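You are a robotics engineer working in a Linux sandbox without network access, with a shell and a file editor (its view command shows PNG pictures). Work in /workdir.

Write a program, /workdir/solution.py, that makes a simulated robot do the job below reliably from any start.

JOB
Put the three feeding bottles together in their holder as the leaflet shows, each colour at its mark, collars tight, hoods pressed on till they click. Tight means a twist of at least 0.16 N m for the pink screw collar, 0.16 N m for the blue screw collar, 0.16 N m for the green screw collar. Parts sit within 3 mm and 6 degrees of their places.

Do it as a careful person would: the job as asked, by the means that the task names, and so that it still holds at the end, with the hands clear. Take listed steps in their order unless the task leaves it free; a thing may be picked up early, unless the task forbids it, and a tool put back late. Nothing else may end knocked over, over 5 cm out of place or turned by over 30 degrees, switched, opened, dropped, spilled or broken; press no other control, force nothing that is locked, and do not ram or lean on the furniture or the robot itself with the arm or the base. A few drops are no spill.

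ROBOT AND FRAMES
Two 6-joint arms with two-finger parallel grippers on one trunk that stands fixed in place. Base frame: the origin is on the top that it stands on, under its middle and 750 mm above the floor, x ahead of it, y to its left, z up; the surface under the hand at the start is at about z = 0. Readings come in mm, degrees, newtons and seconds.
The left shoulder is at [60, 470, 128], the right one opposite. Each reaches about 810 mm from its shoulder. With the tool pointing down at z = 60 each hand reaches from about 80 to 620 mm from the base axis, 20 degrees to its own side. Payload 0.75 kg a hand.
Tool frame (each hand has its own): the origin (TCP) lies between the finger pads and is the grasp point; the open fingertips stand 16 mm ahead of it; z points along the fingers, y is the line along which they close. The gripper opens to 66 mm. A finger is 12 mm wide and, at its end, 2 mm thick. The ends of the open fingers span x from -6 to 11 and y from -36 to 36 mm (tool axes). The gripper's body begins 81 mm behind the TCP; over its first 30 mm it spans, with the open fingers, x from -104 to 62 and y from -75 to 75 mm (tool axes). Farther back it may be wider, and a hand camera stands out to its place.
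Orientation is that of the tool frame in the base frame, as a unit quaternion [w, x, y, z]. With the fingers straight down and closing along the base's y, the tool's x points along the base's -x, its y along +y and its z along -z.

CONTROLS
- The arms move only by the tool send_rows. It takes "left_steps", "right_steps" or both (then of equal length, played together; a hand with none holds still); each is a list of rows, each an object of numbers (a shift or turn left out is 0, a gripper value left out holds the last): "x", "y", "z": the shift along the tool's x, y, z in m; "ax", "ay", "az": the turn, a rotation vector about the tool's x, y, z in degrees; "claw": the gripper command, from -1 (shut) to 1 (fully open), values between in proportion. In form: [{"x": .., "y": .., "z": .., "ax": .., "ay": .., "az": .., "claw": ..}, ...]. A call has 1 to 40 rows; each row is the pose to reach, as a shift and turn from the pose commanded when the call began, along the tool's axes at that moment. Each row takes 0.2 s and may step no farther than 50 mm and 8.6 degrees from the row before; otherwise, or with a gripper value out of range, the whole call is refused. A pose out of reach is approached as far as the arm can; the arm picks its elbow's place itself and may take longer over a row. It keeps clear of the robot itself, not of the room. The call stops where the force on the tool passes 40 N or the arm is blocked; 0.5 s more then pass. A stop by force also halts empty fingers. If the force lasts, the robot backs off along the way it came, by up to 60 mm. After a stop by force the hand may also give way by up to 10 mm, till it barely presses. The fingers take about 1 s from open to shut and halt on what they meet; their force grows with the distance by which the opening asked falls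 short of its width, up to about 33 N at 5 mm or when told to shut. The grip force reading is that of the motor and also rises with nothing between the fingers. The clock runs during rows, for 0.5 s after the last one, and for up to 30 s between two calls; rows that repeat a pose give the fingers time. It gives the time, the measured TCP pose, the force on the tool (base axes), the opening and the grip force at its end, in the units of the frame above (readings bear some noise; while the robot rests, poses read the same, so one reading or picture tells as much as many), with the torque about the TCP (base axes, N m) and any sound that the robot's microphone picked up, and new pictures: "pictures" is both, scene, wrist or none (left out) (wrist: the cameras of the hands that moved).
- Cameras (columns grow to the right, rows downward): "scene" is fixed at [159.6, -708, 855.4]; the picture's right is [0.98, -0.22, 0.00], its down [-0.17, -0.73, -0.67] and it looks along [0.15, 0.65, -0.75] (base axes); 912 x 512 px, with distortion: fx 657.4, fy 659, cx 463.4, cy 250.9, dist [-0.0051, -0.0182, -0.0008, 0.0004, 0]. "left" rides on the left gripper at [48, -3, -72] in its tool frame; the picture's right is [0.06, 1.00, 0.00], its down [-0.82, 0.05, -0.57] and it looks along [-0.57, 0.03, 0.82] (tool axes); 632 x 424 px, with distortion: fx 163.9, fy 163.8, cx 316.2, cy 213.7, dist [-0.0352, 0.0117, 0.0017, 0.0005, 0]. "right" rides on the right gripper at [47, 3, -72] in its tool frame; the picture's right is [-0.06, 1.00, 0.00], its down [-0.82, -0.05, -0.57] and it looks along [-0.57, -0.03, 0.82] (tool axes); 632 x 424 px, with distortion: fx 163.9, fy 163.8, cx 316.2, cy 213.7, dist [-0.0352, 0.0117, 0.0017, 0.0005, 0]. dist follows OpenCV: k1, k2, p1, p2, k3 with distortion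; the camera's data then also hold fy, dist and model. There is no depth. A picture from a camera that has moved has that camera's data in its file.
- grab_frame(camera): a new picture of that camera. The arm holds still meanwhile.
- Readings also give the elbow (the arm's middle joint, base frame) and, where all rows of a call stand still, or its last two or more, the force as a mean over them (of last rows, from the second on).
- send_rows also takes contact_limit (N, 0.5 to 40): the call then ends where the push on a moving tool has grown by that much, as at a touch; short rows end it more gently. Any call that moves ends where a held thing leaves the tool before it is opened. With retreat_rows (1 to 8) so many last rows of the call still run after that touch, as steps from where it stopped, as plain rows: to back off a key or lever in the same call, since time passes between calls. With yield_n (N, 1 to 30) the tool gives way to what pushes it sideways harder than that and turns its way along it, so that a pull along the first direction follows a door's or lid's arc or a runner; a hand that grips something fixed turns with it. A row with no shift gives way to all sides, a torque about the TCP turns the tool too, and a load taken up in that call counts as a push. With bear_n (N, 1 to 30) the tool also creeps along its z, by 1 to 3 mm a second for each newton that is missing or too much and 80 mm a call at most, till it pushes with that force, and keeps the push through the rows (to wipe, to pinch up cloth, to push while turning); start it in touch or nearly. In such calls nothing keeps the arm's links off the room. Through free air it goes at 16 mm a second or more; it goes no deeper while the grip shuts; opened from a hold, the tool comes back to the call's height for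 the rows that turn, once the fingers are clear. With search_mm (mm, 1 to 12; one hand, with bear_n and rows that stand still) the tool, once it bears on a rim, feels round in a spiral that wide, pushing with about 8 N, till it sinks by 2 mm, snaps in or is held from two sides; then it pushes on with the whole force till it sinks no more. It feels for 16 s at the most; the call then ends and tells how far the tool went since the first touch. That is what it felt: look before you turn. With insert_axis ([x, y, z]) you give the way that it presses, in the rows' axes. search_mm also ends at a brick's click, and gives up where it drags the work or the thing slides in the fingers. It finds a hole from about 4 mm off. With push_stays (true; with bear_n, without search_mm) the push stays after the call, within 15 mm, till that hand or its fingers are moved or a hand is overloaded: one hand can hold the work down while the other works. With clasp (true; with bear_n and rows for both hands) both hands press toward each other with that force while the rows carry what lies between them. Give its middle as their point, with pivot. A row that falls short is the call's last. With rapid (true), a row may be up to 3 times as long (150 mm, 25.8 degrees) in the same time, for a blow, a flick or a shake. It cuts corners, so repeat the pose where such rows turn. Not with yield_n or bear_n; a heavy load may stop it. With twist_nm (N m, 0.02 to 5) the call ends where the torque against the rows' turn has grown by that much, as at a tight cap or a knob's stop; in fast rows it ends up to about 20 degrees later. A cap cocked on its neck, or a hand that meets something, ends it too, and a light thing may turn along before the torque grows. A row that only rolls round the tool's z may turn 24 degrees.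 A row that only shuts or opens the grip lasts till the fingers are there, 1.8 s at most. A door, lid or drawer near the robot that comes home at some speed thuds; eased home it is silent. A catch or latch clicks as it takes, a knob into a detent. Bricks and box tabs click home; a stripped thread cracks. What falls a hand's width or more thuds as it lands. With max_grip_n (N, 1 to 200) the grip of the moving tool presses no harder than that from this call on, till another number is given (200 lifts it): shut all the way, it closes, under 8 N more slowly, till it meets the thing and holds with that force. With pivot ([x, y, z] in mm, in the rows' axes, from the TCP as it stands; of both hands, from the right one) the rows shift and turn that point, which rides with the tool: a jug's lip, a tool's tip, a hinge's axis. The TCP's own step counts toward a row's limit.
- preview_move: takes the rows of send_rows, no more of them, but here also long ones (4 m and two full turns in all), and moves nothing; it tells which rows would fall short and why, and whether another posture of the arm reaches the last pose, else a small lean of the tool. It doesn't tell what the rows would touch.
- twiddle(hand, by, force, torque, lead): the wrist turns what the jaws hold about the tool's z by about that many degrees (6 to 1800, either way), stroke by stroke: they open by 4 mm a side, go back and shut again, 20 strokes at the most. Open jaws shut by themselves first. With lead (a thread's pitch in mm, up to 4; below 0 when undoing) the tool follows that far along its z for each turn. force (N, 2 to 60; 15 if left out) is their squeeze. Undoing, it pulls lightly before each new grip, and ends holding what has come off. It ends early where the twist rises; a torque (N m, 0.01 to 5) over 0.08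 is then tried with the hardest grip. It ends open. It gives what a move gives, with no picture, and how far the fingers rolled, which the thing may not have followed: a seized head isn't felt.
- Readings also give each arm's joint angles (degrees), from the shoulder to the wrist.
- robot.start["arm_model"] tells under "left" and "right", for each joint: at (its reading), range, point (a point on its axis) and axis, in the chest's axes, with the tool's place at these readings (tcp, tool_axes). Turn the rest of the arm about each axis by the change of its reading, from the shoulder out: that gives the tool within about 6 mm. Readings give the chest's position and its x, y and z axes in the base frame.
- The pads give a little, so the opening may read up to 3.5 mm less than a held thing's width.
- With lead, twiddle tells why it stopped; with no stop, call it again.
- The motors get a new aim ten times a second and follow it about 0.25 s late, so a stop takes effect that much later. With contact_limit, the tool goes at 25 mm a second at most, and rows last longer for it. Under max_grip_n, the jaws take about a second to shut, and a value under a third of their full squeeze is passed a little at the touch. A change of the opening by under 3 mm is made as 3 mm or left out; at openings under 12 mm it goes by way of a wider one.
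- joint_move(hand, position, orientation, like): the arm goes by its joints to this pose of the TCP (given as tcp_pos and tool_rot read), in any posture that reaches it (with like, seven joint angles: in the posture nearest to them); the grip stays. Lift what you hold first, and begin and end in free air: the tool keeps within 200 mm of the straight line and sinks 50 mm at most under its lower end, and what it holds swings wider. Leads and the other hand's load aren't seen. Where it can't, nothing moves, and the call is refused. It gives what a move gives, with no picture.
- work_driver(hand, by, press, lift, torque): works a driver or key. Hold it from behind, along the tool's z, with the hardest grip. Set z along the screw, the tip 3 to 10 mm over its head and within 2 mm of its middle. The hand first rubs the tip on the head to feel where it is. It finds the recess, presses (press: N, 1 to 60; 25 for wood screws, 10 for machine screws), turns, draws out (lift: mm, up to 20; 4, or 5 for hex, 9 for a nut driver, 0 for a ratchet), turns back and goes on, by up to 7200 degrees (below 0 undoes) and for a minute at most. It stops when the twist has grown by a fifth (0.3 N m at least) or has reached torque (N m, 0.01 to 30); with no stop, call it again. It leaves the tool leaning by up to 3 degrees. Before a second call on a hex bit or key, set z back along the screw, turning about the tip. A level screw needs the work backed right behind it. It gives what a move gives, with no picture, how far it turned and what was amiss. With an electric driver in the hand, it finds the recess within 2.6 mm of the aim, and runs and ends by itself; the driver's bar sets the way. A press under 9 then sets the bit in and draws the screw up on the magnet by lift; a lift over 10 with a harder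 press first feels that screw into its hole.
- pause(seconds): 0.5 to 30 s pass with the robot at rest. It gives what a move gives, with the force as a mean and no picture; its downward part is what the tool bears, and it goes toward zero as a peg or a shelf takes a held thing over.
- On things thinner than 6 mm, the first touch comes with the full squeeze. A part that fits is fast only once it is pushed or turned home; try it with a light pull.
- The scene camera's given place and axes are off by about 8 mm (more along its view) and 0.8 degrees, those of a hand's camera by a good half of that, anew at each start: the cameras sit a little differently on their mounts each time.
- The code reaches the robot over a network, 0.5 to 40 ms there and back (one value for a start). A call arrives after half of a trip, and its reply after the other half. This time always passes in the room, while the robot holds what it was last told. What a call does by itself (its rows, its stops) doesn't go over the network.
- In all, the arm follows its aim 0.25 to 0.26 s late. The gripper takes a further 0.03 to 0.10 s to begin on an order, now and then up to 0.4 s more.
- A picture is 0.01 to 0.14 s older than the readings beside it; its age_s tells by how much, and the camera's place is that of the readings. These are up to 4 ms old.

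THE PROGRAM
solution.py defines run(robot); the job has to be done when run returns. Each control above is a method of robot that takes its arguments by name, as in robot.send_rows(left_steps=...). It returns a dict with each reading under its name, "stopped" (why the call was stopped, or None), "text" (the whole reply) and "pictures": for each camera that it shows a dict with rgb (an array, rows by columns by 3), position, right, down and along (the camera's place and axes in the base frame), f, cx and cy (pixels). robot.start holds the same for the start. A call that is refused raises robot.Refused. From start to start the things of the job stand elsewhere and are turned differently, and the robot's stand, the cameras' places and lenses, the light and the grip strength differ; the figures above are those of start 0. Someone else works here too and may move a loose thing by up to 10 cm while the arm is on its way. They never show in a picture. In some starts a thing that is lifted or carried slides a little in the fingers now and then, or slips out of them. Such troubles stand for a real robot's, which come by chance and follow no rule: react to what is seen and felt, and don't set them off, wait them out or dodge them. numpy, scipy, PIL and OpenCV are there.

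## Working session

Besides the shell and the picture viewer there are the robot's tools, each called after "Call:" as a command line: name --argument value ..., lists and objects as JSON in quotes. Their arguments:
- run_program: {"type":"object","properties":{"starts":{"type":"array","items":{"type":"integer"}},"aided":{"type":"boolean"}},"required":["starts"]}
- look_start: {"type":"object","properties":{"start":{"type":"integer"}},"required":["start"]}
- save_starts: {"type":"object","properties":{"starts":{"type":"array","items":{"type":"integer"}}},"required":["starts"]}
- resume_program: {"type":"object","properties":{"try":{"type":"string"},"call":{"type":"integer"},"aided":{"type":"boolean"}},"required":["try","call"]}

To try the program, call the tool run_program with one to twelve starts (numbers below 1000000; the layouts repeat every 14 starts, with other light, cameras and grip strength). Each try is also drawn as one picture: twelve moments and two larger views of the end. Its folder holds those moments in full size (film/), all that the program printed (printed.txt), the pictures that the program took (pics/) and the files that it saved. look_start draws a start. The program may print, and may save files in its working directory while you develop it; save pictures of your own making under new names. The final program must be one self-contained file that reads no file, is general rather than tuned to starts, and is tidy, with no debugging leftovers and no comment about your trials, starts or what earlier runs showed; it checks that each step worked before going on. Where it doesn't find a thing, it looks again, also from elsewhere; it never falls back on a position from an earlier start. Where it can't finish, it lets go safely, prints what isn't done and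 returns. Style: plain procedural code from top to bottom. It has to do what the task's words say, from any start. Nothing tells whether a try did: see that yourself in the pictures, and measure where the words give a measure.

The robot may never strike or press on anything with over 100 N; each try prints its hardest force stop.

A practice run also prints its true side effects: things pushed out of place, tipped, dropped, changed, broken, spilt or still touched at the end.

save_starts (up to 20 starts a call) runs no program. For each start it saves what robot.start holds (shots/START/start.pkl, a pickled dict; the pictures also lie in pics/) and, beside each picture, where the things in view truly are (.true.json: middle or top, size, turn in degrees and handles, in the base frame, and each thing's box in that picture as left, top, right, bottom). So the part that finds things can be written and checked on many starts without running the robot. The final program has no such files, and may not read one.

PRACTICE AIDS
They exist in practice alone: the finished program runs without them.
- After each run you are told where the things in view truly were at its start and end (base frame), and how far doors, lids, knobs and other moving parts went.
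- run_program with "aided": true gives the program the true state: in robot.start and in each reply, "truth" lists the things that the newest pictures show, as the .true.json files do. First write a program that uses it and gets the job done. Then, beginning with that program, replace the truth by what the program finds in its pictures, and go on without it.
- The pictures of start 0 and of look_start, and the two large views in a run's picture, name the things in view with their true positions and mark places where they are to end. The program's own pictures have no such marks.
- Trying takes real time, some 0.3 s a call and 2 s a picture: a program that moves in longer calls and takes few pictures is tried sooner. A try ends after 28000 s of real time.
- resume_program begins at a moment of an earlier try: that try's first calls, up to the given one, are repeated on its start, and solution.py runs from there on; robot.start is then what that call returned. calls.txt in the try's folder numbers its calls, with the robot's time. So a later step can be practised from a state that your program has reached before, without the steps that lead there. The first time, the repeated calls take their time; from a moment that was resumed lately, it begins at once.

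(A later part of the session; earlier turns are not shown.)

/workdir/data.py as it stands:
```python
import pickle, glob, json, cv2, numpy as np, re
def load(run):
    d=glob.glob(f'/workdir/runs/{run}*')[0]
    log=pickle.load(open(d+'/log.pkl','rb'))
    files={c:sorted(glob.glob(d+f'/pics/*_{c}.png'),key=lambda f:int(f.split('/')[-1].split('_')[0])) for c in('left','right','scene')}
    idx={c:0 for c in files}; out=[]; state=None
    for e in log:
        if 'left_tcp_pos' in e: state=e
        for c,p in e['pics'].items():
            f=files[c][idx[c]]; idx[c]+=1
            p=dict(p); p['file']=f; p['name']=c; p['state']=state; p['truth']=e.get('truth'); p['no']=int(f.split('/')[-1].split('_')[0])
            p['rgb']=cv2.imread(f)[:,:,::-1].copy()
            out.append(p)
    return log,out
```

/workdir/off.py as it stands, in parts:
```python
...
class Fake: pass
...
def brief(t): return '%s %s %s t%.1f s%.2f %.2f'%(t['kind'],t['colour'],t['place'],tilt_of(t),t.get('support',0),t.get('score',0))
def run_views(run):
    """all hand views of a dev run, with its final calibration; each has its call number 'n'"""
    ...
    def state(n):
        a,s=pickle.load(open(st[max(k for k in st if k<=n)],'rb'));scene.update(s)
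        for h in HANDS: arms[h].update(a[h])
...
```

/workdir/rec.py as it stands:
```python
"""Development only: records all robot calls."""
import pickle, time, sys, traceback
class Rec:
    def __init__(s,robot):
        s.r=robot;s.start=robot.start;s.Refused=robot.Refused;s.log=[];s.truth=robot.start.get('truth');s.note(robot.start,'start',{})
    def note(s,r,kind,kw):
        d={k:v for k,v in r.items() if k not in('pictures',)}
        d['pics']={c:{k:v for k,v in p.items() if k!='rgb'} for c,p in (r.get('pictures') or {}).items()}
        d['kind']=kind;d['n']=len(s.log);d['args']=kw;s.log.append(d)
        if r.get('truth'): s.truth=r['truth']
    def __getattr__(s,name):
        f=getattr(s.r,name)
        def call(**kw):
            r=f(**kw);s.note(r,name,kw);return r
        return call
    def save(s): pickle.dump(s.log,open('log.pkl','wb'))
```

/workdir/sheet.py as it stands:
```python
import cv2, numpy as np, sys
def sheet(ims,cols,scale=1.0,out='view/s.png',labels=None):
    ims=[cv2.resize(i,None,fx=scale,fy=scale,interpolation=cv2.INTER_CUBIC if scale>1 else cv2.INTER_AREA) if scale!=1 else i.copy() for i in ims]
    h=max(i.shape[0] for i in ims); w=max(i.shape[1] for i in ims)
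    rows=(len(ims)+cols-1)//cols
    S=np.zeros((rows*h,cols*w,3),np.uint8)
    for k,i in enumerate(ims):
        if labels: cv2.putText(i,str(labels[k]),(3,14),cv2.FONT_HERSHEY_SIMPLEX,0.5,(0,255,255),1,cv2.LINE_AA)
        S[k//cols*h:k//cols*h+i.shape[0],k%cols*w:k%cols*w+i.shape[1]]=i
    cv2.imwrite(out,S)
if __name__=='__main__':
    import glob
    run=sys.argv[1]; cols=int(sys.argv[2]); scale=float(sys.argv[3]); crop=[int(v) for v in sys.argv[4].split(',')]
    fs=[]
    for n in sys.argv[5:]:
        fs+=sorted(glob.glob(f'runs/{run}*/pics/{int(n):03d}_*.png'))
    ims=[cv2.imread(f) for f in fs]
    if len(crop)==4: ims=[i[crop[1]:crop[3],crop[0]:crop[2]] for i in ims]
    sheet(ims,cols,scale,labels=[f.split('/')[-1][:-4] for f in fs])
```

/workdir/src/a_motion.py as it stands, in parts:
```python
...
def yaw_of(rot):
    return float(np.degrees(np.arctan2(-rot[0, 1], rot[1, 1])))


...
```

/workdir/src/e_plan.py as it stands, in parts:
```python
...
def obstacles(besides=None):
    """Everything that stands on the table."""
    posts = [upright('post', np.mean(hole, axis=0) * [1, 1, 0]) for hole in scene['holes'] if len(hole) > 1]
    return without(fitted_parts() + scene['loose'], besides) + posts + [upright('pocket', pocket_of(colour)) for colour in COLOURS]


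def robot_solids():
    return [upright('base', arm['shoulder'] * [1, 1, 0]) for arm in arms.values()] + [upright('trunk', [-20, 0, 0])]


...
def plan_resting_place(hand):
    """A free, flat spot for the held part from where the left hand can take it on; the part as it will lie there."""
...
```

```bash
cd /workdir; cat src/g_job.py dev.py; cat tr.sh; cat lg.py; cat off.py
```

```text
# ---------------------------------------------------------------- assembling

# The kinds in the leaflet's order, with the height of each one's foot when it is set on and when it is home.
SEATS = {'bottle': (11.0, 11.0), 'tube': (63.0, 63.0), 'teat': (125.0, 125.0), 'collar': (115.5, 111.0), 'hood': (132.0, 130.0)}
KINDS = list(SEATS)
# The twist (N m) that proves a collar tight, and the wrist's reading at the beginning of a stroke.
PROOF, WOUND_BACK = 0.19, 160.0


def top_of(colour):
    return max([POCKET_TOP] + [part['place'][2] + HEIGHTS[part['kind']] for part in scene['stacks'][colour]])


def seated(kind, colour, home=False):
    """A part as it sits on the bottle of that colour. Below 'sunk' it is hidden in what holds it."""
    sunk = {'bottle': POCKET_TOP + 4, 'tube': SEATS['bottle'][1] + HEIGHTS['bottle'] - 1}.get(kind, 0)
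    return dict(upright(kind, pocket_of(colour) + SEATS[kind][home] * UP), colour=None if kind in ('tube', 'teat') else colour, sunk=sunk,
                fast=home or kind not in ('collar', 'hood'), checks=0)


def measure_seated(part, views, prior, reach=8):
    """Fit a part in the holder to the views. Of the parts under it, only the teat in a collar hides any of it."""
    others = [other for other in fitted_parts() + scene['loose']
              if length((other['place'] - part['place'])[:2]) > 15 or (other['kind'], part['kind']) == ('teat', 'collar')]
    return fit(part, views, prior, reach, others + carried(views[0]))


def pointing_down(hand, place, roll):
    """The pose straight down at a place with the wrist's last joint at this reading."""
    arm = arms[hand]
    return place, downward(arm['axes'][5, 2] * (solve_joints(hand, place, DOWN)[5] - arm['offsets'][5] - roll))


def inspect(colour):
    """Look from two sides at the topmost part on a bottle. Unless it sits in its place, it counts as loose or lost."""
    stack, views = scene['stacks'][colour], []
    part, roll = stack[-1], read_joints('left', reading)[5]
    over = np.r_[part['place'][:2], top_of(colour) + 45]
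    make_way_for('left')
    if length(tool_pose('left')[0] - over) > 35:
        travel('left', *pointing_down('left', over, roll), FULL_OPENING)
    views.append(look('left'))
    travel('left', *pointing_down('left', over, roll - np.copysign(110, roll)), FULL_OPENING)
    views.append(look('left'))
    for reach in (8, 16):
        found = measure_seated(part, views, doubt(4, 5, 6), reach)
        if found['support'] > 0.55:
            break
    off = found['place'] - part['place'] + (found['rot'][:, 2] - UP) * HEIGHTS[part['kind']] * 0.8
    if found['support'] > 0.45 and length(off[:2]) < 3.5 and abs(off[2] - 1.5) < 4 and tilt_of(found) < 6:
        part.update(checks=abs(part['checks']) + 1, seen=found['place'][2])
        if part['seen'] > part.get('seen_loose', np.inf) - 2:
            part['fast'] = False
            raise Trouble('the %s has not gone down its thread' % name_of(part))
        scene['patience'] = PATIENCE if part['checks'] == 1 else scene['patience']
        return
    stack.pop()
    scene['missed_at'] = found['place']
    if found['support'] > 0.45:
        scene['loose'].append(dict(found, moves=2))
    raise Trouble('the %s does not sit in its place' % name_of(part))


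def set_on(colour):
    """Set the part in the left hand on its place."""
    kind, stack = arms['left']['held']['kind'], scene['stacks'][colour]
    arms['left']['held']['tries'] -= 1
    rise = top_of(colour) - SEATS[kind][0] + 12
    release = plan_release('left', seated(kind, colour), rise)
    if not release:
        raise Trouble('there is no way to the place of the %s' % kind)
    make_way_for('left')
    view = hover_beside('left', raised(release['pose'], rise + 12), pocket_of(colour) + top_of(colour) * UP)
    if not check_held(view):
        raise Trouble('the %s does not lie in the hand as it should' % kind)
    check_holder(view)
    target = seated(kind, colour)
    if stack:
        under = measure_seated(stack[-1], [view], doubt(1.5, 0.7, 0.5), 4)
        if under['support'] > 0.45:
            target['place'][:2] = middle_of(under)[:2]
        elif stack[-1]['checks'] == 1:
            stack[-1]['checks'] = -1
            raise Trouble('the %s on the %s bottle is not to be seen' % (stack[-1]['kind'], colour))
    pose, clicks = aligned(release['pose'], arms['left']['held'], target), scene['clicks']
    close_in('left', raised(pose, -1.5), UP, rise)
    if tool_pose('left')[0][2] > pose[0][2] + 6:
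        move('left', *raised(pose, rise), 12)
        raise Trouble('the %s does not go onto its place' % kind)
    stack.append(dict(seated(kind, colour), clicked=scene['clicks'] > clicks))
    let_go('left')


def roll_rows(degrees, step):
    count = int(np.ceil(abs(degrees) / step))
    return [{'az': degrees * (k + 1) / count} for k in range(count)]


def at_collar(colour, foot):
    """The pose for taking a collar whose foot is at that height, with the wrist wound back."""
    return pointing_down('left', pocket_of(colour) + (foot + GRIPS['collar'][0] + 16) * UP, WOUND_BACK)


def ease_off():
    """Take the left hand's push off the way it came."""
    send('left', [{}] * 6, bear_n=2)


def tighten(colour):
    """Screw a collar down till it has twice withstood the twist. The push keeps the bottle from turning in its pocket."""
    stack, (foot, home), proofs = scene['stacks'][colour], SEATS['collar'], 0
    travel('left', *backed_off(at_collar(colour, foot)), FULL_OPENING)
    check_holder(look('left'))
    if not close_in('left', at_collar(colour, foot), UP, HOVER - 10):
        raise Trouble('the way to the %s collar is blocked' % colour)
    for stroke, push in enumerate((10, 18, 18, 20, 23, 26)):
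        if stroke:
            send('left', roll_rows(read_joints('left', reading)[5] - WOUND_BACK, 23))
        settle('left', *at_collar(colour, max(home, foot - 2.6 * stroke)), within=1.2)
        if abs(grip('left', 0) - GRIPS['collar'][1]) > 4:
            grip('left', FULL_OPENING)
            raise Trouble('the fingers have missed the %s collar' % colour)
        rows = [{}] * 4 + (roll_rows(315, 20) if stroke == 0 else roll_rows(315, 9) if stroke == 1 else roll_rows(120, 5))
        stopped = send('left', rows, bear_n=push, twist_nm=PROOF)['stopped']
        proofs += bool(stopped) and 'torque' in stopped
        ease_off()
        grip('left', FULL_OPENING)
        if proofs == 2:
            stack[-1] = dict(seated('collar', colour, True), seen_loose=stack[-1].get('seen_loose', stack[-1]['seen']))
            break
    move('left', *backed_off(tool_pose('left')), 14)
    if proofs < 2:
        raise Trouble('the %s collar does not get tight' % colour)


def press_on(colour):
    """Press a hood down with the fingertips, harder and harder, till it clicks."""
    stack, rot = scene['stacks'][colour], pointing_down('left', pocket_of(colour) + 200 * UP, 0)[1]
    pose = stack[-1]['place'] + (HEIGHTS['hood'] + 18) * UP - rot @ [PAD[0], 0, 0], rot
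    travel('left', *raised(pose, 22), 14)
    close_in('left', pose, UP, 20)
    clicks, shift = scene['clicks'], np.zeros(3)
    for push in (4, 9, 14, 19, 25, 31):
        now = tool_pose('left')
        back = np.clip((pose[0] - now[0]) * [1, 1, 0], -2, 2)
        send('left', [row_between(now, (now[0] + back, now[1]))] * 7, bear_n=push, push_stays=True)
        shift += back
        if scene['clicks'] > clicks:
            break
    send('left', [row_between(pose, (pose[0] - shift * k / 4, rot)) for k in (1, 2, 3, 4, 4, 4)], bear_n=2)
    send('left', [{'z': -0.01 * k} for k in (1, 2, 3, 4)])
    if scene['clicks'] == clicks and not stack[-1]['clicked']:
        stack[-1]['checks'] = -1
        raise Trouble('the %s hood has not clicked' % colour)
    stack[-1] = seated('hood', colour, True)


# ---------------------------------------------------------------- the job

def fetch(kind, colours):
    """Take up the handiest part of a kind for the left hand to fit, or else one that has to be laid ready for it."""
    parts = [part for part in scene['loose'] if part['kind'] == kind and part['colour'] in colours + [None]]
    grasps = [(plan_grasp('left', part, True), part) for part in parts]
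    grasps = [(grasp, part) for grasp, part in grasps if grasp and grasp['hardship'] < 2 + 5 * part['moves']]
    grasps = grasps or [(plan_grasp(hand, part, False), part) for part in parts for hand in HANDS]
    grasps = [(grasp, part) for grasp, part in grasps if grasp]
    if not grasps:
        raise Trouble('no %s can be taken' % kind)
    take(*min(grasps, key=lambda pair: pair[0]['total']))


def is_done(stack, level):
    return len(stack) > level and stack[level]['fast'] and stack[level]['checks'] > 0


def work_left():
    """Each kind of part that some bottles still lack, with their colours, in the leaflet's order."""
    lacks = [(kind, [colour for colour in COLOURS if not is_done(scene['stacks'][colour], level)]) for level, kind in enumerate(KINDS)]
    return [(kind, colours) for kind, colours in lacks if colours]


def take_next_step():
    kind, colours = work_left()[0]
    holding = [hand for hand in HANDS if arms[hand]['held']]
    unchecked = [colour for colour, stack in scene['stacks'].items() if stack and stack[-1]['checks'] <= 0]
    unfastened = [colour for colour in colours if len(scene['stacks'][colour]) > KINDS.index(kind)]
    if holding and arms[holding[0]]['held']['tries'] > 0 and not unchecked:
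        set_on(arms['left']['held']['colour'] or colours[0])
    elif holding:
        put_aside(holding[0])
    elif unchecked:
        inspect(unchecked[0])
    elif unfastened:
        (tighten if kind == 'collar' else press_on)(unfastened[0])
    elif any(map(lacking, SORTS)):
        search()
    else:
        fetch(kind, colours)


def recover():
    """After trouble, take note of a part that was lost and lift the hands clear."""
    for hand, arm in arms.items():
        reading.update(robot.pause(seconds=0.5))
        pose = tool_pose(hand)
        if arm['held'] and reading[hand + '_grip_width'] < 0.6 * arm['held']['width']:
            arm['held'], scene['missed_at'] = None, pose[0]
        if pose[0][2] < 200:
            try:
                move(hand, *within_reach(hand, raised(pose, 40)), 14)
            except Trouble:
                pass


def run(the_robot):
    set_up(the_robot)
    survey()
    while work_left() and scene['patience'] > 0:
        try:
            take_next_step()
        except Trouble as trouble:
            print(trouble)
            scene['patience'] -= 1
            recover()
    for hand in HANDS:
        travel(hand, *parking(hand))
import sys, glob, time, pickle, traceback, os, copy, resource
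sys.path.insert(0,'/workdir')
_src=os.environ.get('SRC','/workdir/src')
for _f in sorted(glob.glob(_src+'/*.py')): exec(compile(open(_f).read(),_f,'exec'))
from rec import Rec
cv2.setNumThreads(1)
np.set_printoptions(precision=1,suppress=True,linewidth=250)
_log=[None];_base=[0]
def P(*a):
    if _log[0] is None: _log[0]=open('trace.txt','w')
    print('[%d %.0fs]'%(_base[0]+len(robot.log)-1,reading['time']),*a,file=_log[0],flush=True)
def brief(t): return '%s %s t%.1f s%.2f/%.2f'%(name_of(t),middle_of(t),tilt_of(t),t.get('support',0),t.get('seen',0))
def true_of(t):
    tr=[x for x in (robot.truth or []) if x['name'].endswith(t['kind']) and (not t['colour'] or x['name'].startswith(t['colour']))]
    if not tr: return ''
    x=min(tr,key=lambda x:length(np.array(x['centre'])-middle_of(t)));return 'TRUE %s t%d y%d'%([int(v) for v in x['centre']],x['tilt'],x['yaw'])
def err_of(t):
    tr=[x for x in (robot.truth or []) if x['name'].endswith(t['kind']) and (not t['colour'] or x['name'].startswith(t['colour']))]
    if not tr: return ''
    x=min(tr,key=lambda x:length(np.array(x['centre'])-middle_of(t)));return 'ERR %s t%.0f/%d'%(middle_of(t)-x['centre'],tilt_of(t),x['tilt'])
def traced(name,before=None,after=None):
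    f=globals()[name]
    def g(*a,**k):
        s=before(*a,**k) if before else None
        r=f(*a,**k)
        if after: after(s,r,*a,**k)
        return r
    globals()[name]=g
traced('take',lambda g,p:P('TAKE',g['hand'],brief(p),'a%.0f h%.1f tries%d'%(angle_between(g['held']['rot'][:,2],-UP),g['hardship'],g['held']['tries']),true_of(p)))
traced('set_on',lambda c:P('SET',c))
traced('put_aside',lambda h:P('ASIDE',h))
traced('tighten',lambda c:P('TIGHTEN',c))
traced('press_on',lambda c:P('PRESS',c))
traced('search',lambda:P('SEARCH',[s for s in SORTS if lacking(s)],scene['missed_at']))
traced('recover',lambda:P('TROUBLE',sys.exc_info()[1]))
traced('grip',None,lambda s,r,h,o,f=200:o==0 and P('   grip',r,reading[h+'_gripper_force']))
traced('check_held',lambda v:dict(arms[v['hand']]['held']),lambda s,r,v:P('   held',difference(s,arms[v['hand']]['held']),'s%.2f/%.2f'%(arms[v['hand']]['held']['support'],arms[v['hand']]['held']['seen']) if r else 'NOT SEEN',err_of(carried(v)[0]),'w%.1f'%v['opening']))
traced('check_holder',lambda v:dict(scene['holder']),lambda s,r,v:P('   holder',difference(s,scene['holder']),'s%.2f/%.2f'%(scene['holder']['support'],scene['holder']['seen'])))
traced('measure_seated',None,lambda s,r,p,vs,*a:P('   seated',name_of(p),len(vs),difference(p,r),'s%.2f/%.2f'%(r['support'],r['seen']),true_of(r) if len(vs)>1 else ''))
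def _cl(s,r,v,f=None):
    if f: P('   look',difference(s[0],f),brief(f),err_of(f))
    for p in s[1]:
        if not any(p is q for q in scene['loose']): P('   GONE',brief(p),true_of(p))
traced('check_loose',lambda v,f=None:(f and dict(f),list(scene['loose'])),_cl)
traced('take_stock',lambda *a:len(scene['loose']),lambda s,r,*a:[P('   found',brief(p),'%.2f'%p['score'],true_of(p)) for p in scene['loose'][s:]])
traced('settle',lambda *a,**k:len(robot.log),lambda s,r,h,p,rot,**k:P('   settle',len(robot.log)-s,tool_pose(h)[0]-p,turn_vector(tool_pose(h)[1]@rot.T)) if len(robot.log)-s>2 else 0)
traced('ease_to',lambda *a:len(robot.log),lambda s,r,h,p,rot:P('   ease',len(robot.log)-s,r,tool_pose(h)[0]-p,reading[h+'_force'],'STOP' if reading['stopped'] else ''))
traced('send',None,lambda s,r,h,rows,**o:('bear_n' in o or 'heard' in r['text']) and P('     bear',o.get('bear_n'),tool_pose(h)[0],reading[h+'_force'],'Mz',reading[h+'_moment'][2],'q6 %.0f'%read_joints(h,reading)[5],(r['stopped'] or '')[:60],[l for l in r['text'].split('\n') if 'heard' in l] or ''))
def _save():
    pickle.dump((arms,scene),open('state_%d.pkl'%(_base[0]+len(robot.log)-1),'wb'))
traced('take_next_step',_save)
traced('survey',None,lambda s,r:[P(h,arms[h]['offsets'],arms[h]['mount_error']) for h in HANDS])
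_run=run
def run(r):
    t0=time.time();r=Rec(r)
    if os.path.exists('/workdir/resume.txt') and r.start['time']>0:
        f=open('/workdir/resume.txt').read().strip();a,s=pickle.load(open(f,'rb'));_base[0]=int(f.split('_')[-1][:-4])
        def _set_up(x):
            global robot
            robot=x;reading.update(x.start);arms.update(a);scene.update(clicks=0);scene.update(s)
        globals().update(set_up=_set_up,survey=lambda:None)
    try: _run(r)
    except Exception: traceback.print_exc(file=sys.stdout)
    print('sim %.0f real %.0f cpu %.0f calls %d mem %d'%(reading['time'],time.time()-t0,time.process_time(),len(r.log),resource.getrusage(0).ru_maxrss//1024))
    r.save()
#!/bin/bash
# tr.sh RUN pattern before after [maxcount]
grep -v "   found" runs/$1/trace.txt | grep -m${5:-1} -B$3 -A$4 "$2" | cut -c1-175
import pickle,sys,glob,numpy as np
log=pickle.load(open(glob.glob('runs/%s*'%sys.argv[1])[0]+'/log.pkl','rb'))
h=sys.argv[4] if len(sys.argv)>4 else 'left'
for e in log[int(sys.argv[2]):int(sys.argv[3])]:
    a={k:(len(v) if k.endswith('steps') else v) for k,v in e['args'].items()}
    if h+'_tcp_pos' not in e: print(e['n'],e['kind'],a);continue
    rows=e['args'].get(h+'_steps') or [{}]
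    t=[l for l in e['text'].split('\n') if not any(l.startswith(p) for p in('time','left_','right_','chest'))]
    print(e['n'],'%.0f'%e['time'],a,'az%.0f'%rows[-1].get('az',0),e[h+'_tcp_pos'],'q6',e[h+'_joint angles'][-1],'F',e[h+'_force'],'M',e[h+'_moment'],'w',e[h+'_grip_width'],' | '.join(t)[:260])
"""Offline helpers: load the program's functions and a recorded run."""
import glob, pickle, sys, time
for _f in sorted(glob.glob('/workdir/src/*.py')): exec(compile(open(_f).read(),_f,'exec'))
import data
from sheet import sheet
np.set_printoptions(precision=2,suppress=True,linewidth=200)
class Fake: pass
def open_run(run,sel=None):
    log,pics=data.load(run)
    r=Fake();r.start=dict(log[0]);r.start['pictures']=log[0]['pics']
    if 'arm_model' not in r.start: r.start['arm_model']=pickle.load(open('/workdir/shots/0/start.pkl','rb'))['arm_model']
    set_up(r)
    return log,[p for p in pics if p['name']!='scene']
def view_of(p):
    reading.update(p['state']);v=make_view(p['name'],p,p['state'][p['name']+'_grip_width']);v['rgb']=p['rgb'];v['no']=p['no'];v['truth']=p['truth'];return v
def from_truth(t):
    n=t['name'].split();kind={'tube':'tube'}.get(n[-1],n[-1]);col=n[0] if n[0] in COLOURS else None
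    if kind=='holder': return dict(kind=kind,colour=None,place=np.array(t['centre'])*[1,1,0],rot=turn([0,0,t['yaw']]))
    if kind not in PROFILES: return None
    return dict(kind=kind,colour=col,place=np.array(t['centre'])-HEIGHTS[kind]/2*UP,rot=np.eye(3),tilt=t['tilt'])
def overlay(v,things,s=3,box=None,others=(),pad=25,edges=True):
    im=cv2.resize(v['rgb'][:,:,::-1],None,fx=s,fy=s,interpolation=cv2.INTER_CUBIC);allp=[]
    for t in things:
        e=find_edges(v,t,2.5,[o for o in others if o is not t])
        if not e: continue
        allp.append(e['pixels'])
        for u,i,sc,o in zip(e['pixels'],e['inner'],e['scores'],e['offsets']):
            good=(sc*np.exp(-.5*(o/.8)**2)).sum()>.15
            cv2.circle(im,(int(((u[0]+.5)*s-.5)*16),int(((u[1]+.5)*s-.5)*16)),18,((255,255,0) if good else (255,0,255)) if i else ((0,255,0) if good else (0,0,255)),-1,cv2.LINE_AA,4)
    if box=='auto' and allp:
        c=np.vstack(allp);m=(c.min(0)+c.max(0))/2;h=max(np.ptp(c,axis=0).max()/2+8,pad);box=np.r_[np.maximum(m-h,0),m+h]
        return cv2.resize(im[int(box[1]*s):int(box[3]*s),int(box[0]*s):int(box[2]*s)],(300,300),interpolation=cv2.INTER_AREA)
    if box is not None and not isinstance(box,str): im=im[int(box[1]*s):int(box[3]*s),int(box[0]*s):int(box[2]*s)]
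    return im
def shot_view(i,hand):
    s=pickle.load(open(f'/workdir/shots/{i}/start.pkl','rb'));r=Fake();r.start=s;set_up(r)
    v=make_view(hand,s['pictures'][hand],s[hand+'_grip_width']);v['rgb']=s['pictures'][hand]['rgb'];v['no']=i;return v
def calibrated(run,n=20):
    """views of a run with the survey calibration (cached)"""
    import os
    log,pics=open_run(run);V=[view_of(p) for p in pics];f=f'/workdir/cache/{run}.pkl'
    if os.path.exists(f):
        a,lm=pickle.load(open(f,'rb'))
        for h in HANDS: arms[h].update(a[h])
    else:
        views=[];lm=[]
        for v in (V[2:n] if run!='004' else [v for v in V if v['tool'][0][2]>140 and v['no']<125 and v['opening']>65]): add_landmarks(v,views,lm)
        refine_calibration(views,lm);pickle.dump((arms,lm),open(f,'wb'))
    for v,p in zip(V,pics): aim_view(v);v['state']=p['state']
    return V,lm
def rectify(v,origin,ex,ey,box,s=4,grid=10,gain=1):
    xs=np.arange(box[0],box[2],1/s);ys=np.arange(box[3],box[1],-1/s)
    P=origin+xs[None,:,None]*ex+ys[:,None,None]*ey
    uv=project(v,P).astype(np.float32);im=cv2.remap(v['rgb'][:,:,::-1].copy(),uv,None,cv2.INTER_CUBIC)
    if gain!=1: im=(255*(im/255.)**(1/gain)).astype(np.uint8)
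    o=im.copy()
    for x in range(int(np.ceil(box[0]/grid))*grid,int(box[2]),grid):
        cv2.line(o,(int((x-box[0])*s),0),(int((x-box[0])*s),len(ys)),(0,255,255) if x else (0,0,255),1);cv2.putText(im,str(x),(int((x-box[0])*s)+1,10),0,.35,(0,255,255));cv2.putText(o,str(x),(int((x-box[0])*s)+1,10),0,.35,(0,255,255))
    for y in range(int(np.ceil(box[1]/grid))*grid,int(box[3]),grid):
        cv2.line(o,(0,int((box[3]-y)*s)),(len(xs),int((box[3]-y)*s)),(0,255,255) if y else (0,0,255),1);cv2.putText(im,str(y),(1,int((box[3]-y)*s)-1),0,.35,(0,255,255));cv2.putText(o,str(y),(1,int((box[3]-y)*s)-1),0,.35,(0,255,255))
    return cv2.addWeighted(im,.7,o,.3,0)
def brief(t): return '%s %s %s t%.1f s%.2f %.2f'%(t['kind'],t['colour'],t['place'],tilt_of(t),t.get('support',0),t.get('score',0))
def run_views(run):
    """all hand views of a dev run, with its final calibration; each has its call number 'n'"""
    d=glob.glob(f'/workdir/runs/{run}*')[0]
    log,pics=open_run(run)
    st={int(f.split('_')[-1][:-4]):f for f in glob.glob(d+'/state_*.pkl')}
    a,s=pickle.load(open(st[min(st)],'rb'));arms.update(a);scene.update(s)
    ns=[e['n'] for e in log for c in e['pics'] if c!='scene'];out={}
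    for n,p in zip(ns,pics): out[n]=p
    class L(dict):
        def __missing__(k,n): return view_of(out[n])
    V=L();V.calls=sorted(out);V.log=log
    def state(n):
        a,s=pickle.load(open(st[max(k for k in st if k<=n)],'rb'));scene.update(s)
        for h in HANDS: arms[h].update(a[h])
    V.state=state
    return V
```

```bash
cd /workdir; ls runs | tail -8; ./tr.sh 018_start5 "no free spot" 14 3; ./tr.sh 018_start0 "no free spot" 14 3; python3 lg.py 018_start11 136 150; cat rec.py
```

```text
016_start3
016_start6
017_start6
018_start0
018_start11
018_start2
018_start5
018_start8
[526 861s]    grip 48.2 33.2
[527 869s]      bear 18 [279.8 108.8 128.7] [-0.1, 0.5, 2.3] Mz -0.06 q6 -61 stopped in row 31 (left hand): the torque grew by the amount 
[528 870s]      bear 2 [280.  108.7 128.6] [-0.3, 0.4, 4.5] Mz 0.0 q6 -61  
[532 877s]    grip 49.7 32.9
[533 879s]      bear 18 [281.1 109.  132.3] [-0.1, 0.2, 1.7] Mz -0.03 q6 154 stopped in row 7 (left hand): the torque grew by the amount  
[534 880s]      bear 2 [281.2 108.4 132.3] [-0.2, -0.1, 5.4] Mz -0.01 q6 154  
[540 888s]    seated green collar 2 [ 0.5  0.4  4.5 -0.1 -1.1  0. ] s0.82/0.80 TRUE [283, 109, 124] t0 y-6
[540 888s] TAKE right pink hood [409.4 -91.7  29.8] t0.5 s0.87/1.00 a0 h1.0 tries0 TRUE [409, -97, 29] t0 y-90
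[544 897s]    look [ 0.6 -0.2 -0.2  0.4 -0.4  0. ] pink hood [410.1 -92.   29.6] t0.2 s0.81/1.00 ERR [1.1 5.  0.6] t0/0
[546 901s]    ease 1 True [ 0.5 -1.9 -1.4] [0.9, 2.3, 1.7] 
[549 905s]    ease 1 True [-0.3  0.9  1.8] [1.2, 0.1, 2.6] 
[552 909s]    grip 48.5 9.5
[554 910s]    held [ 0.6  0.  -3.9  0.3 -0.9  0. ] s0.86/0.69 ERR [0.7 4.4 0.3] t1/1 w48.5
[554 910s] ASIDE right
[554 910s] TROUBLE there is no free spot for the hood
[557 920s] ASIDE right
[557 920s] TROUBLE there is no free spot for the hood
[560 930s] ASIDE right
[790 1307s]    ease 1 True [ 0.6 -0.1 -0.3] [3.1, -8.1, 1.8] 
[791 1309s]      bear 4 [207.3  38.  190.3] [2.7, -7.4, 8.0] Mz 0.02 q6 -0  
[792 1311s]      bear 9 [207.3  37.8 190.2] [1.6, -4.8, 11.1] Mz -0.01 q6 0  
[793 1313s]      bear 14 [207.2  38.3 190. ] [1.3, -3.9, 17.4] Mz 0.02 q6 -0  
[794 1315s]      bear 19 [208.1  37.8 188.9] [0.3, -0.8, 22.4] Mz -0.02 q6 0  ['heard: snap']
[795 1316s]      bear 2 [206.9  40.4 188.9] [-1.0, 4.6, 5.5] Mz 0.0 q6 0  
[799 1322s]    seated pink hood 2 [-0.2 -0.1  0.1  4.2  2.5  0. ] s0.68/1.00 TRUE [208, 40, 152] t0 y-147
[799 1322s] TAKE right green hood [388.7 -76.1  28.5] t1.1 s0.87/1.00 a0 h0.6 tries0 TRUE [388, -75, 29] t0 y-92
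[803 1332s]    look [-2.8  2.   0.4 -0.4  1.  -0. ] green hood [386.  -74.2  28.9] t0.4 s0.85/1.00 ERR [-2.   0.8 -0.1] t0/0
[805 1335s]    ease 1 True [-1.2 -0.3  0.8] [0.7, 0.1, 1.7] 
[808 1339s]    ease 1 True [ 0.4 -0.5 -0.9] [0.6, 0.1, 1.9] 
[809 1341s]    grip 47.5 9.7
[811 1343s]    held [-0.   0.2 -3.4  0.3 -3.7  0. ] s0.80/0.68 ERR [-0.8 -0.  -0.6] t4/0 w47.5
[811 1343s] ASIDE right
[811 1343s] TROUBLE there is no free spot for the hood
[814 1352s] ASIDE right
[814 1352s] TROUBLE there is no free spot for the hood
[817 1362s] ASIDE right
136 grab_frame {'camera': 'left'}
137 267 {'left_steps': 11} az43 [87.8, 328.6, 179.2] q6 -43.1 F [0.0, -1.7, 1.0] M [-0.13, 0.15, -0.05] w 28.6 left joints allow a turn about the tool's z of: [130.0, -210.0]
138 269 {'left_steps': 6} az-1 [88.9, 331.5, 73.4] q6 -31.9 F [-0.9, -0.6, 2.0] M [0.14, -0.08, 0.1] w 28.6 left joints allow a turn about the tool's z of: [140.0, -200.0]
139 grab_frame {'camera': 'left'}
140 270 {'left_steps': 3} az-0 [93.0, 332.0, 64.9] q6 -31.9 F [-0.6, -2.8, 1.1] M [0.13, -0.02, 0.09] w 28.6 left joints allow a turn about the tool's z of: [140.0, -200.0]
141 272 {'left_steps': 10, 'contact_limit': 9} az-1 [111.5, 339.3, 41.9] q6 -30.9 F [-1.4, -0.8, 4.1] M [0.22, 0.04, 0.14] w 28.6 left hand out of reach, approached as far as the arm can: row 8 (row 8: the arm would meet the robot's body; short by 3.0 mm and 0.0 degrees) | left joints allow a turn about the tool's z of: [10.0, 0.0]
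142 273 {'left_steps': 3} az0 [111.6, 339.4, 41.9] q6 -30.9 F [-0.3, -1.6, 4.4] M [0.28, 0.08, 0.16] w 28.6 left hand out of reach, approached as far as the arm can: row 1 (row 1: the arm would meet the robot's body; short by 5.0 mm and 0.0 degrees) | left joints allow a turn about the tool's z of: [10.0, 0.0]
143 274 {'left_steps': 3} az0 [111.6, 339.5, 41.8] q6 -30.9 F [-2.3, -0.2, 3.8] M [0.27, 0.12, 0.18] w 28.6 left hand out of reach, approached as far as the arm can: row 1 (row 1: the arm would meet the robot's body; short by 5.0 mm and 0.0 degrees) | left joints allow a turn about the tool's z of: [10.0, 0.0]
144 275 {'left_steps': 3} az0 [111.7, 339.6, 41.8] q6 -30.9 F [-1.7, -2.0, 4.3] M [0.31, 0.13, 0.25] w 28.6 left hand out of reach, approached as far as the arm can: row 1 (row 1: the arm would meet the robot's body; short by 5.0 mm and 0.0 degrees) | left joints allow a turn about the tool's z of: [10.0, 0.0]
145 275 {'left_steps': 3} az0 [111.7, 339.7, 41.7] q6 -30.9 F [-0.8, -2.0, 4.2] M [0.29, 0.16, 0.2] w 28.6 left hand out of reach, approached as far as the arm can: row 1 (row 1: the arm would meet the robot's body; short by 5.0 mm and 0.0 degrees) | left joints allow a turn about the tool's z of: [10.0, 0.0]
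146 276 {'left_steps': 5, 'contact_limit': 9} az0 [111.7, 339.7, 41.7] q6 -30.9 F [-2.4, -2.0, 4.5] M [0.27, 0.17, 0.24] w 28.6 left hand out of reach, approached as far as the arm can: row 1 (row 1: the arm would meet the robot's body; short by 5.0 mm and 0.0 degrees) | left joints allow a turn about the tool's z of: [10.0, 0.0]
147 277 {'seconds': 0.5} az0 [111.8, 339.8, 41.6] q6 -30.9 F [-0.7, -1.2, 4.9] M [0.29, 0.18, 0.28] w 28.6 
148 279 {'left_steps': 5} az0 [111.8, 338.6, 81.1] q6 -36.3 F [1.1, -0.4, -3.5] M [-0.14, 0.04, -0.13] w 28.6 left joints allow a turn about the tool's z of: [130.0, -210.0]
149 280 {'seconds': 0.5} az0 [111.8, 338.4, 81.3] q6 -36.3 F [0.5, -0.6, -4.4] M [-0.12, 0.04, -0.11] w 28.6 
"""Development only: records all robot calls."""
import pickle, time, sys, traceback
class Rec:
    def __init__(s,robot):
        s.r=robot;s.start=robot.start;s.Refused=robot.Refused;s.log=[];s.truth=robot.start.get('truth');s.note(robot.start,'start',{})
    def note(s,r,kind,kw):
        d={k:v for k,v in r.items() if k not in('pictures',)}
        d['pics']={c:{k:v for k,v in p.items() if k!='rgb'} for c,p in (r.get('pictures') or {}).items()}
        d['kind']=kind;d['n']=len(s.log);d['args']=kw;s.log.append(d)
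        if r.get('truth'): s.truth=r['truth']
    def __getattr__(s,name):
        f=getattr(s.r,name)
        def call(**kw):
            r=f(**kw);s.note(r,name,kw);return r
        return call
    def save(s): pickle.dump(s.log,open('log.pkl','wb'))
```

```bash
cd /workdir; grep -l preview runs/*/calls.txt | head; grep -h -i "preview" runs/*/calls.txt | head -3 | cut -c1-300; grep -n preview *.py | head; for f in runs/00[1-6]*/printed.txt; do grep -i -m3 "reach\|posture" $f | cut -c1-300; done
```

```text
runs/003_start6/calls.txt
1 0.1 s preview_move
{'stopped': None, 'text': 'left hand would fall short: row 2 (row 2: the arm is stretched; short by 187.0 mm and 0.0 degrees; no clear posture reaches the last pose from here)', 'left hand would fall short': 'row 2 (row 2: the arm is stretched; short by 187.0 mm and 0.0 degrees; no clear posture rea
```

```bash
cd /workdir; cat > t8.py <<'E'
from off import *
for run,n in (('018_start5',554),('018_start0',811)):
    V=run_views(run);V.state(n);reading.update(V.log[n])
    print(run,scene['area'],[brief(p) for p in scene['loose']],scene['holder']['place'],yaw_of(scene['holder']['rot']))
    im=np.zeros((600,1440,3),np.uint8)
    m=scene['mats'];im[:]=cv2.resize((np.clip(m,-8,8)*8+64).astype(np.uint8),(1440,600),interpolation=0)[...,None]
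    for o in obstacles()+robot_solids(): cv2.circle(im,(int(o['place'][1]+720),int(o['place'][0])),int(SOLIDS[o['kind']][0][0]),(0,255,255),1)
    pr=plan_release;pg=plan_grasp
    def plan_release(h,p,r):
        x=pr(h,p,r);cv2.circle(im,(int(p['place'][1]+720),int(p['place'][0])),6,(0,255,0) if x else (0,0,255),-1);print('rel',p['place'],x and x['total']);return x
    def plan_grasp(h,p,r):
        x=pg(h,p,r);print('   grasp',x and x['total']);return x
    try: print(brief(plan_resting_place('right')))
    except Trouble as e: print(e)
    plan_release,plan_grasp=pr,pg
    cv2.imwrite('view/rest_%s.png'%run,im[:,420:1300])
E
python3 t8.py
```

```text
018_start5 (array([ 136.77, -260.99]), array([465.84, 584.04])) ['hood green [408.32 -17.04   8.56] t0.1 s0.89 0.91', 'hood blue [ 410.55 -167.03    8.72] t0.1 s0.89 0.89'] [212.55 159.17   0.  ] -38.4322339773221
there is no free spot for the hood
018_start0 (array([ 127.15, -285.91]), array([448.73, 557.3 ])) [] [238.25 116.11   0.  ] 71.30998267011829
there is no free spot for the hood
```

```bash
cd /workdir; python3 sheet.py 2>&1 | head -3; python3 -c "
import cv2,numpy as np
a=cv2.imread('view/rest_018_start5.png');b=cv2.imread('view/rest_018_start0.png');cv2.imwrite('view/rest.png',cv2.resize(np.vstack([a,b]),None,fx=.8,fy=.8))"; grep -n -i "preview" -A3 runs/003_start6/printed.txt | cut -c1-600 | head -20; grep -i "fall short" runs/003_start6/printed.txt | cut -c1-700
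```

```text
Traceback (most recent call last):
  File "/workdir/sheet.py", line 13, in <module>
    run=sys.argv[1]; cols=int(sys.argv[2]); scale=float(sys.argv[3]); crop=[int(v) for v in sys.argv[4].split(',')]
{'stopped': None, 'text': 'left hand would fall short: row 2 (row 2: the arm is stretched; short by 187.0 mm and 0.0 degrees; no clear posture reaches the last pose from here)', 'left hand would fall short': 'row 2 (row 2: the arm is stretched; short by 187.0 mm and 0.0 degrees; no clear posture reaches the last pose from here)', 'truth': [{'name': 'bottle holder', 'centre': [268.0, 167.0, 17.0], 'size': [250.0, 94.0, 33.0], 'yaw': -91.0, 'tilt': 0, 'foot_top_z': [0.0, 33.0]}, {'name': 'pink feeding bottle', 'centre': [370.0, 445.0, 64.0], 'size': [52.0, 52.0, 112.0], 'yaw': -90.0, 'tilt': 0, 'foot_top_z': [8.0, 120.0]}, {'name': 'air vent tube', 'centre': [213.0, 444.0, 45.0], 'size': [39.0
```

View /workdir/view/rest.png

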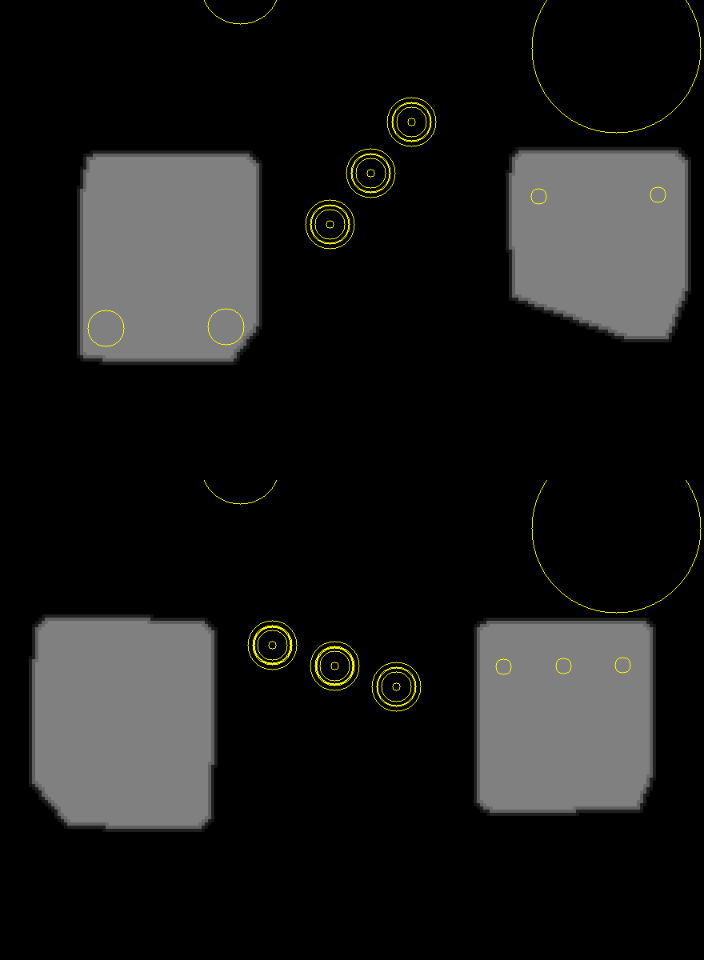

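```bash
cd /workdir; sed -i '1s/.*/exec(open("off.py").read())/' t8.py; python3 t8.py 2>&1 | head -70; python3 -c "
import cv2,numpy as np
a=cv2.imread('view/rest_018_start5.png');b=cv2.imread('view/rest_018_start0.png');cv2.imwrite('view/rest.png',cv2.resize(np.vstack([a,b]),None,fx=.8,fy=.8))"
```

```text
018_start5 (array([ 136.77, -260.99]), array([465.84, 584.04])) ['hood green [408.32 -17.04   8.56] t0.1 s0.89 0.91', 'hood blue [ 410.55 -167.03    8.72] t0.1 s0.89 0.89'] [212.55 159.17   0.  ] -38.4322339773221
rel [268.   -12.99   8.  ] None
rel [236.   -20.99   8.  ] None
rel [300.    -4.99   8.  ] None
rel [220.   -52.99   8.  ] None
rel [260.   -44.99   8.  ] None
rel [212.     3.01   8.  ] None
rel [292.   -36.99   8.  ] None
rel [332.    -4.99   8.  ] None
rel [156.   -44.99   0.  ] None
rel [156.   -12.99   0.  ] None
rel [124.   -44.99   0.  ] None
rel [172.    35.01   0.  ] None
rel [124.   -12.99   0.  ] None
rel [140.    19.01   0.  ] None
rel [140.    51.01   0.  ] None
rel [108.    19.01   0.  ] None
rel [108.    51.01   0.  ] None
rel [100.   -68.99   0.  ] None
rel [324.   -36.99   8.  ] None
rel [132.   -76.99   0.  ] None
rel [100.    83.01   0.  ] None
rel [244.   -76.99   8.  ] None
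rel [132.    83.01   0.  ] None
rel [212.   -84.99   8.  ] None
rel [172.    67.01   0.  ] None
rel [284.   -68.99   8.  ] None
rel [204.    51.01   0.  ] None
rel [316.   -68.99   8.  ] None
rel [ 236.   -108.99    8.  ] None
rel [ 268.   -100.99    8.  ] None
rel [348.   -60.99   8.  ] None
rel [ 300.   -100.99    8.  ] None
rel [ 212.   -132.99    8.  ] None
rel [340.   -92.99   8.  ] None
rel [ 260.   -132.99    8.  ] None
rel [372.   -84.99   8.  ] None
rel [ 292.   -132.99    8.  ] None
rel [ 324.   -124.99    8.  ] None
rel [ 236.   -156.99    8.  ] None
rel [404.   -76.99   8.  ] None
rel [ 364.   -116.99    8.  ] None
rel [ 268.   -164.99    8.  ] None
rel [ 316.   -156.99    8.  ] None
rel [ 396.   -108.99    8.  ] None
there is no free spot for the hood
018_start0 (array([ 127.15, -285.91]), array([448.73, 557.3 ])) [] [238.25 116.11   0.  ] 71.30998267011829
rel [124.   -53.91   0.  ] None
rel [100.   -29.91   0.  ] None
rel [204.   -69.91   8.  ] None
rel [316.    -5.91   0.  ] None
rel [100.     2.09   0.  ] None
rel [252.   -61.91   8.  ] None
rel [100.   -77.91   0.  ] None
rel [100.    66.09   0.  ] None
rel [100.    34.09   0.  ] None
rel [284.   -61.91   8.  ] None
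rel [132.   -85.91   0.  ] None
rel [324.    26.09   0.  ] None
rel [132.   -21.91   0.  ] None
rel [228.   -93.91   8.  ] None
rel [316.   -53.91   8.  ] None
rel [ 196.   -101.91    8.  ] None
rel [260.   -93.91   8.  ] None
rel [324.    58.09   0.  ] None
rel [348.   -61.91   8.  ] None
rel [308.   -85.91   8.  ] None
rel [ 220.   -125.91    8.  ] None
rel [ 188.   -133.91    8.  ] None
rel [380.   -61.91   8.  ] None
```

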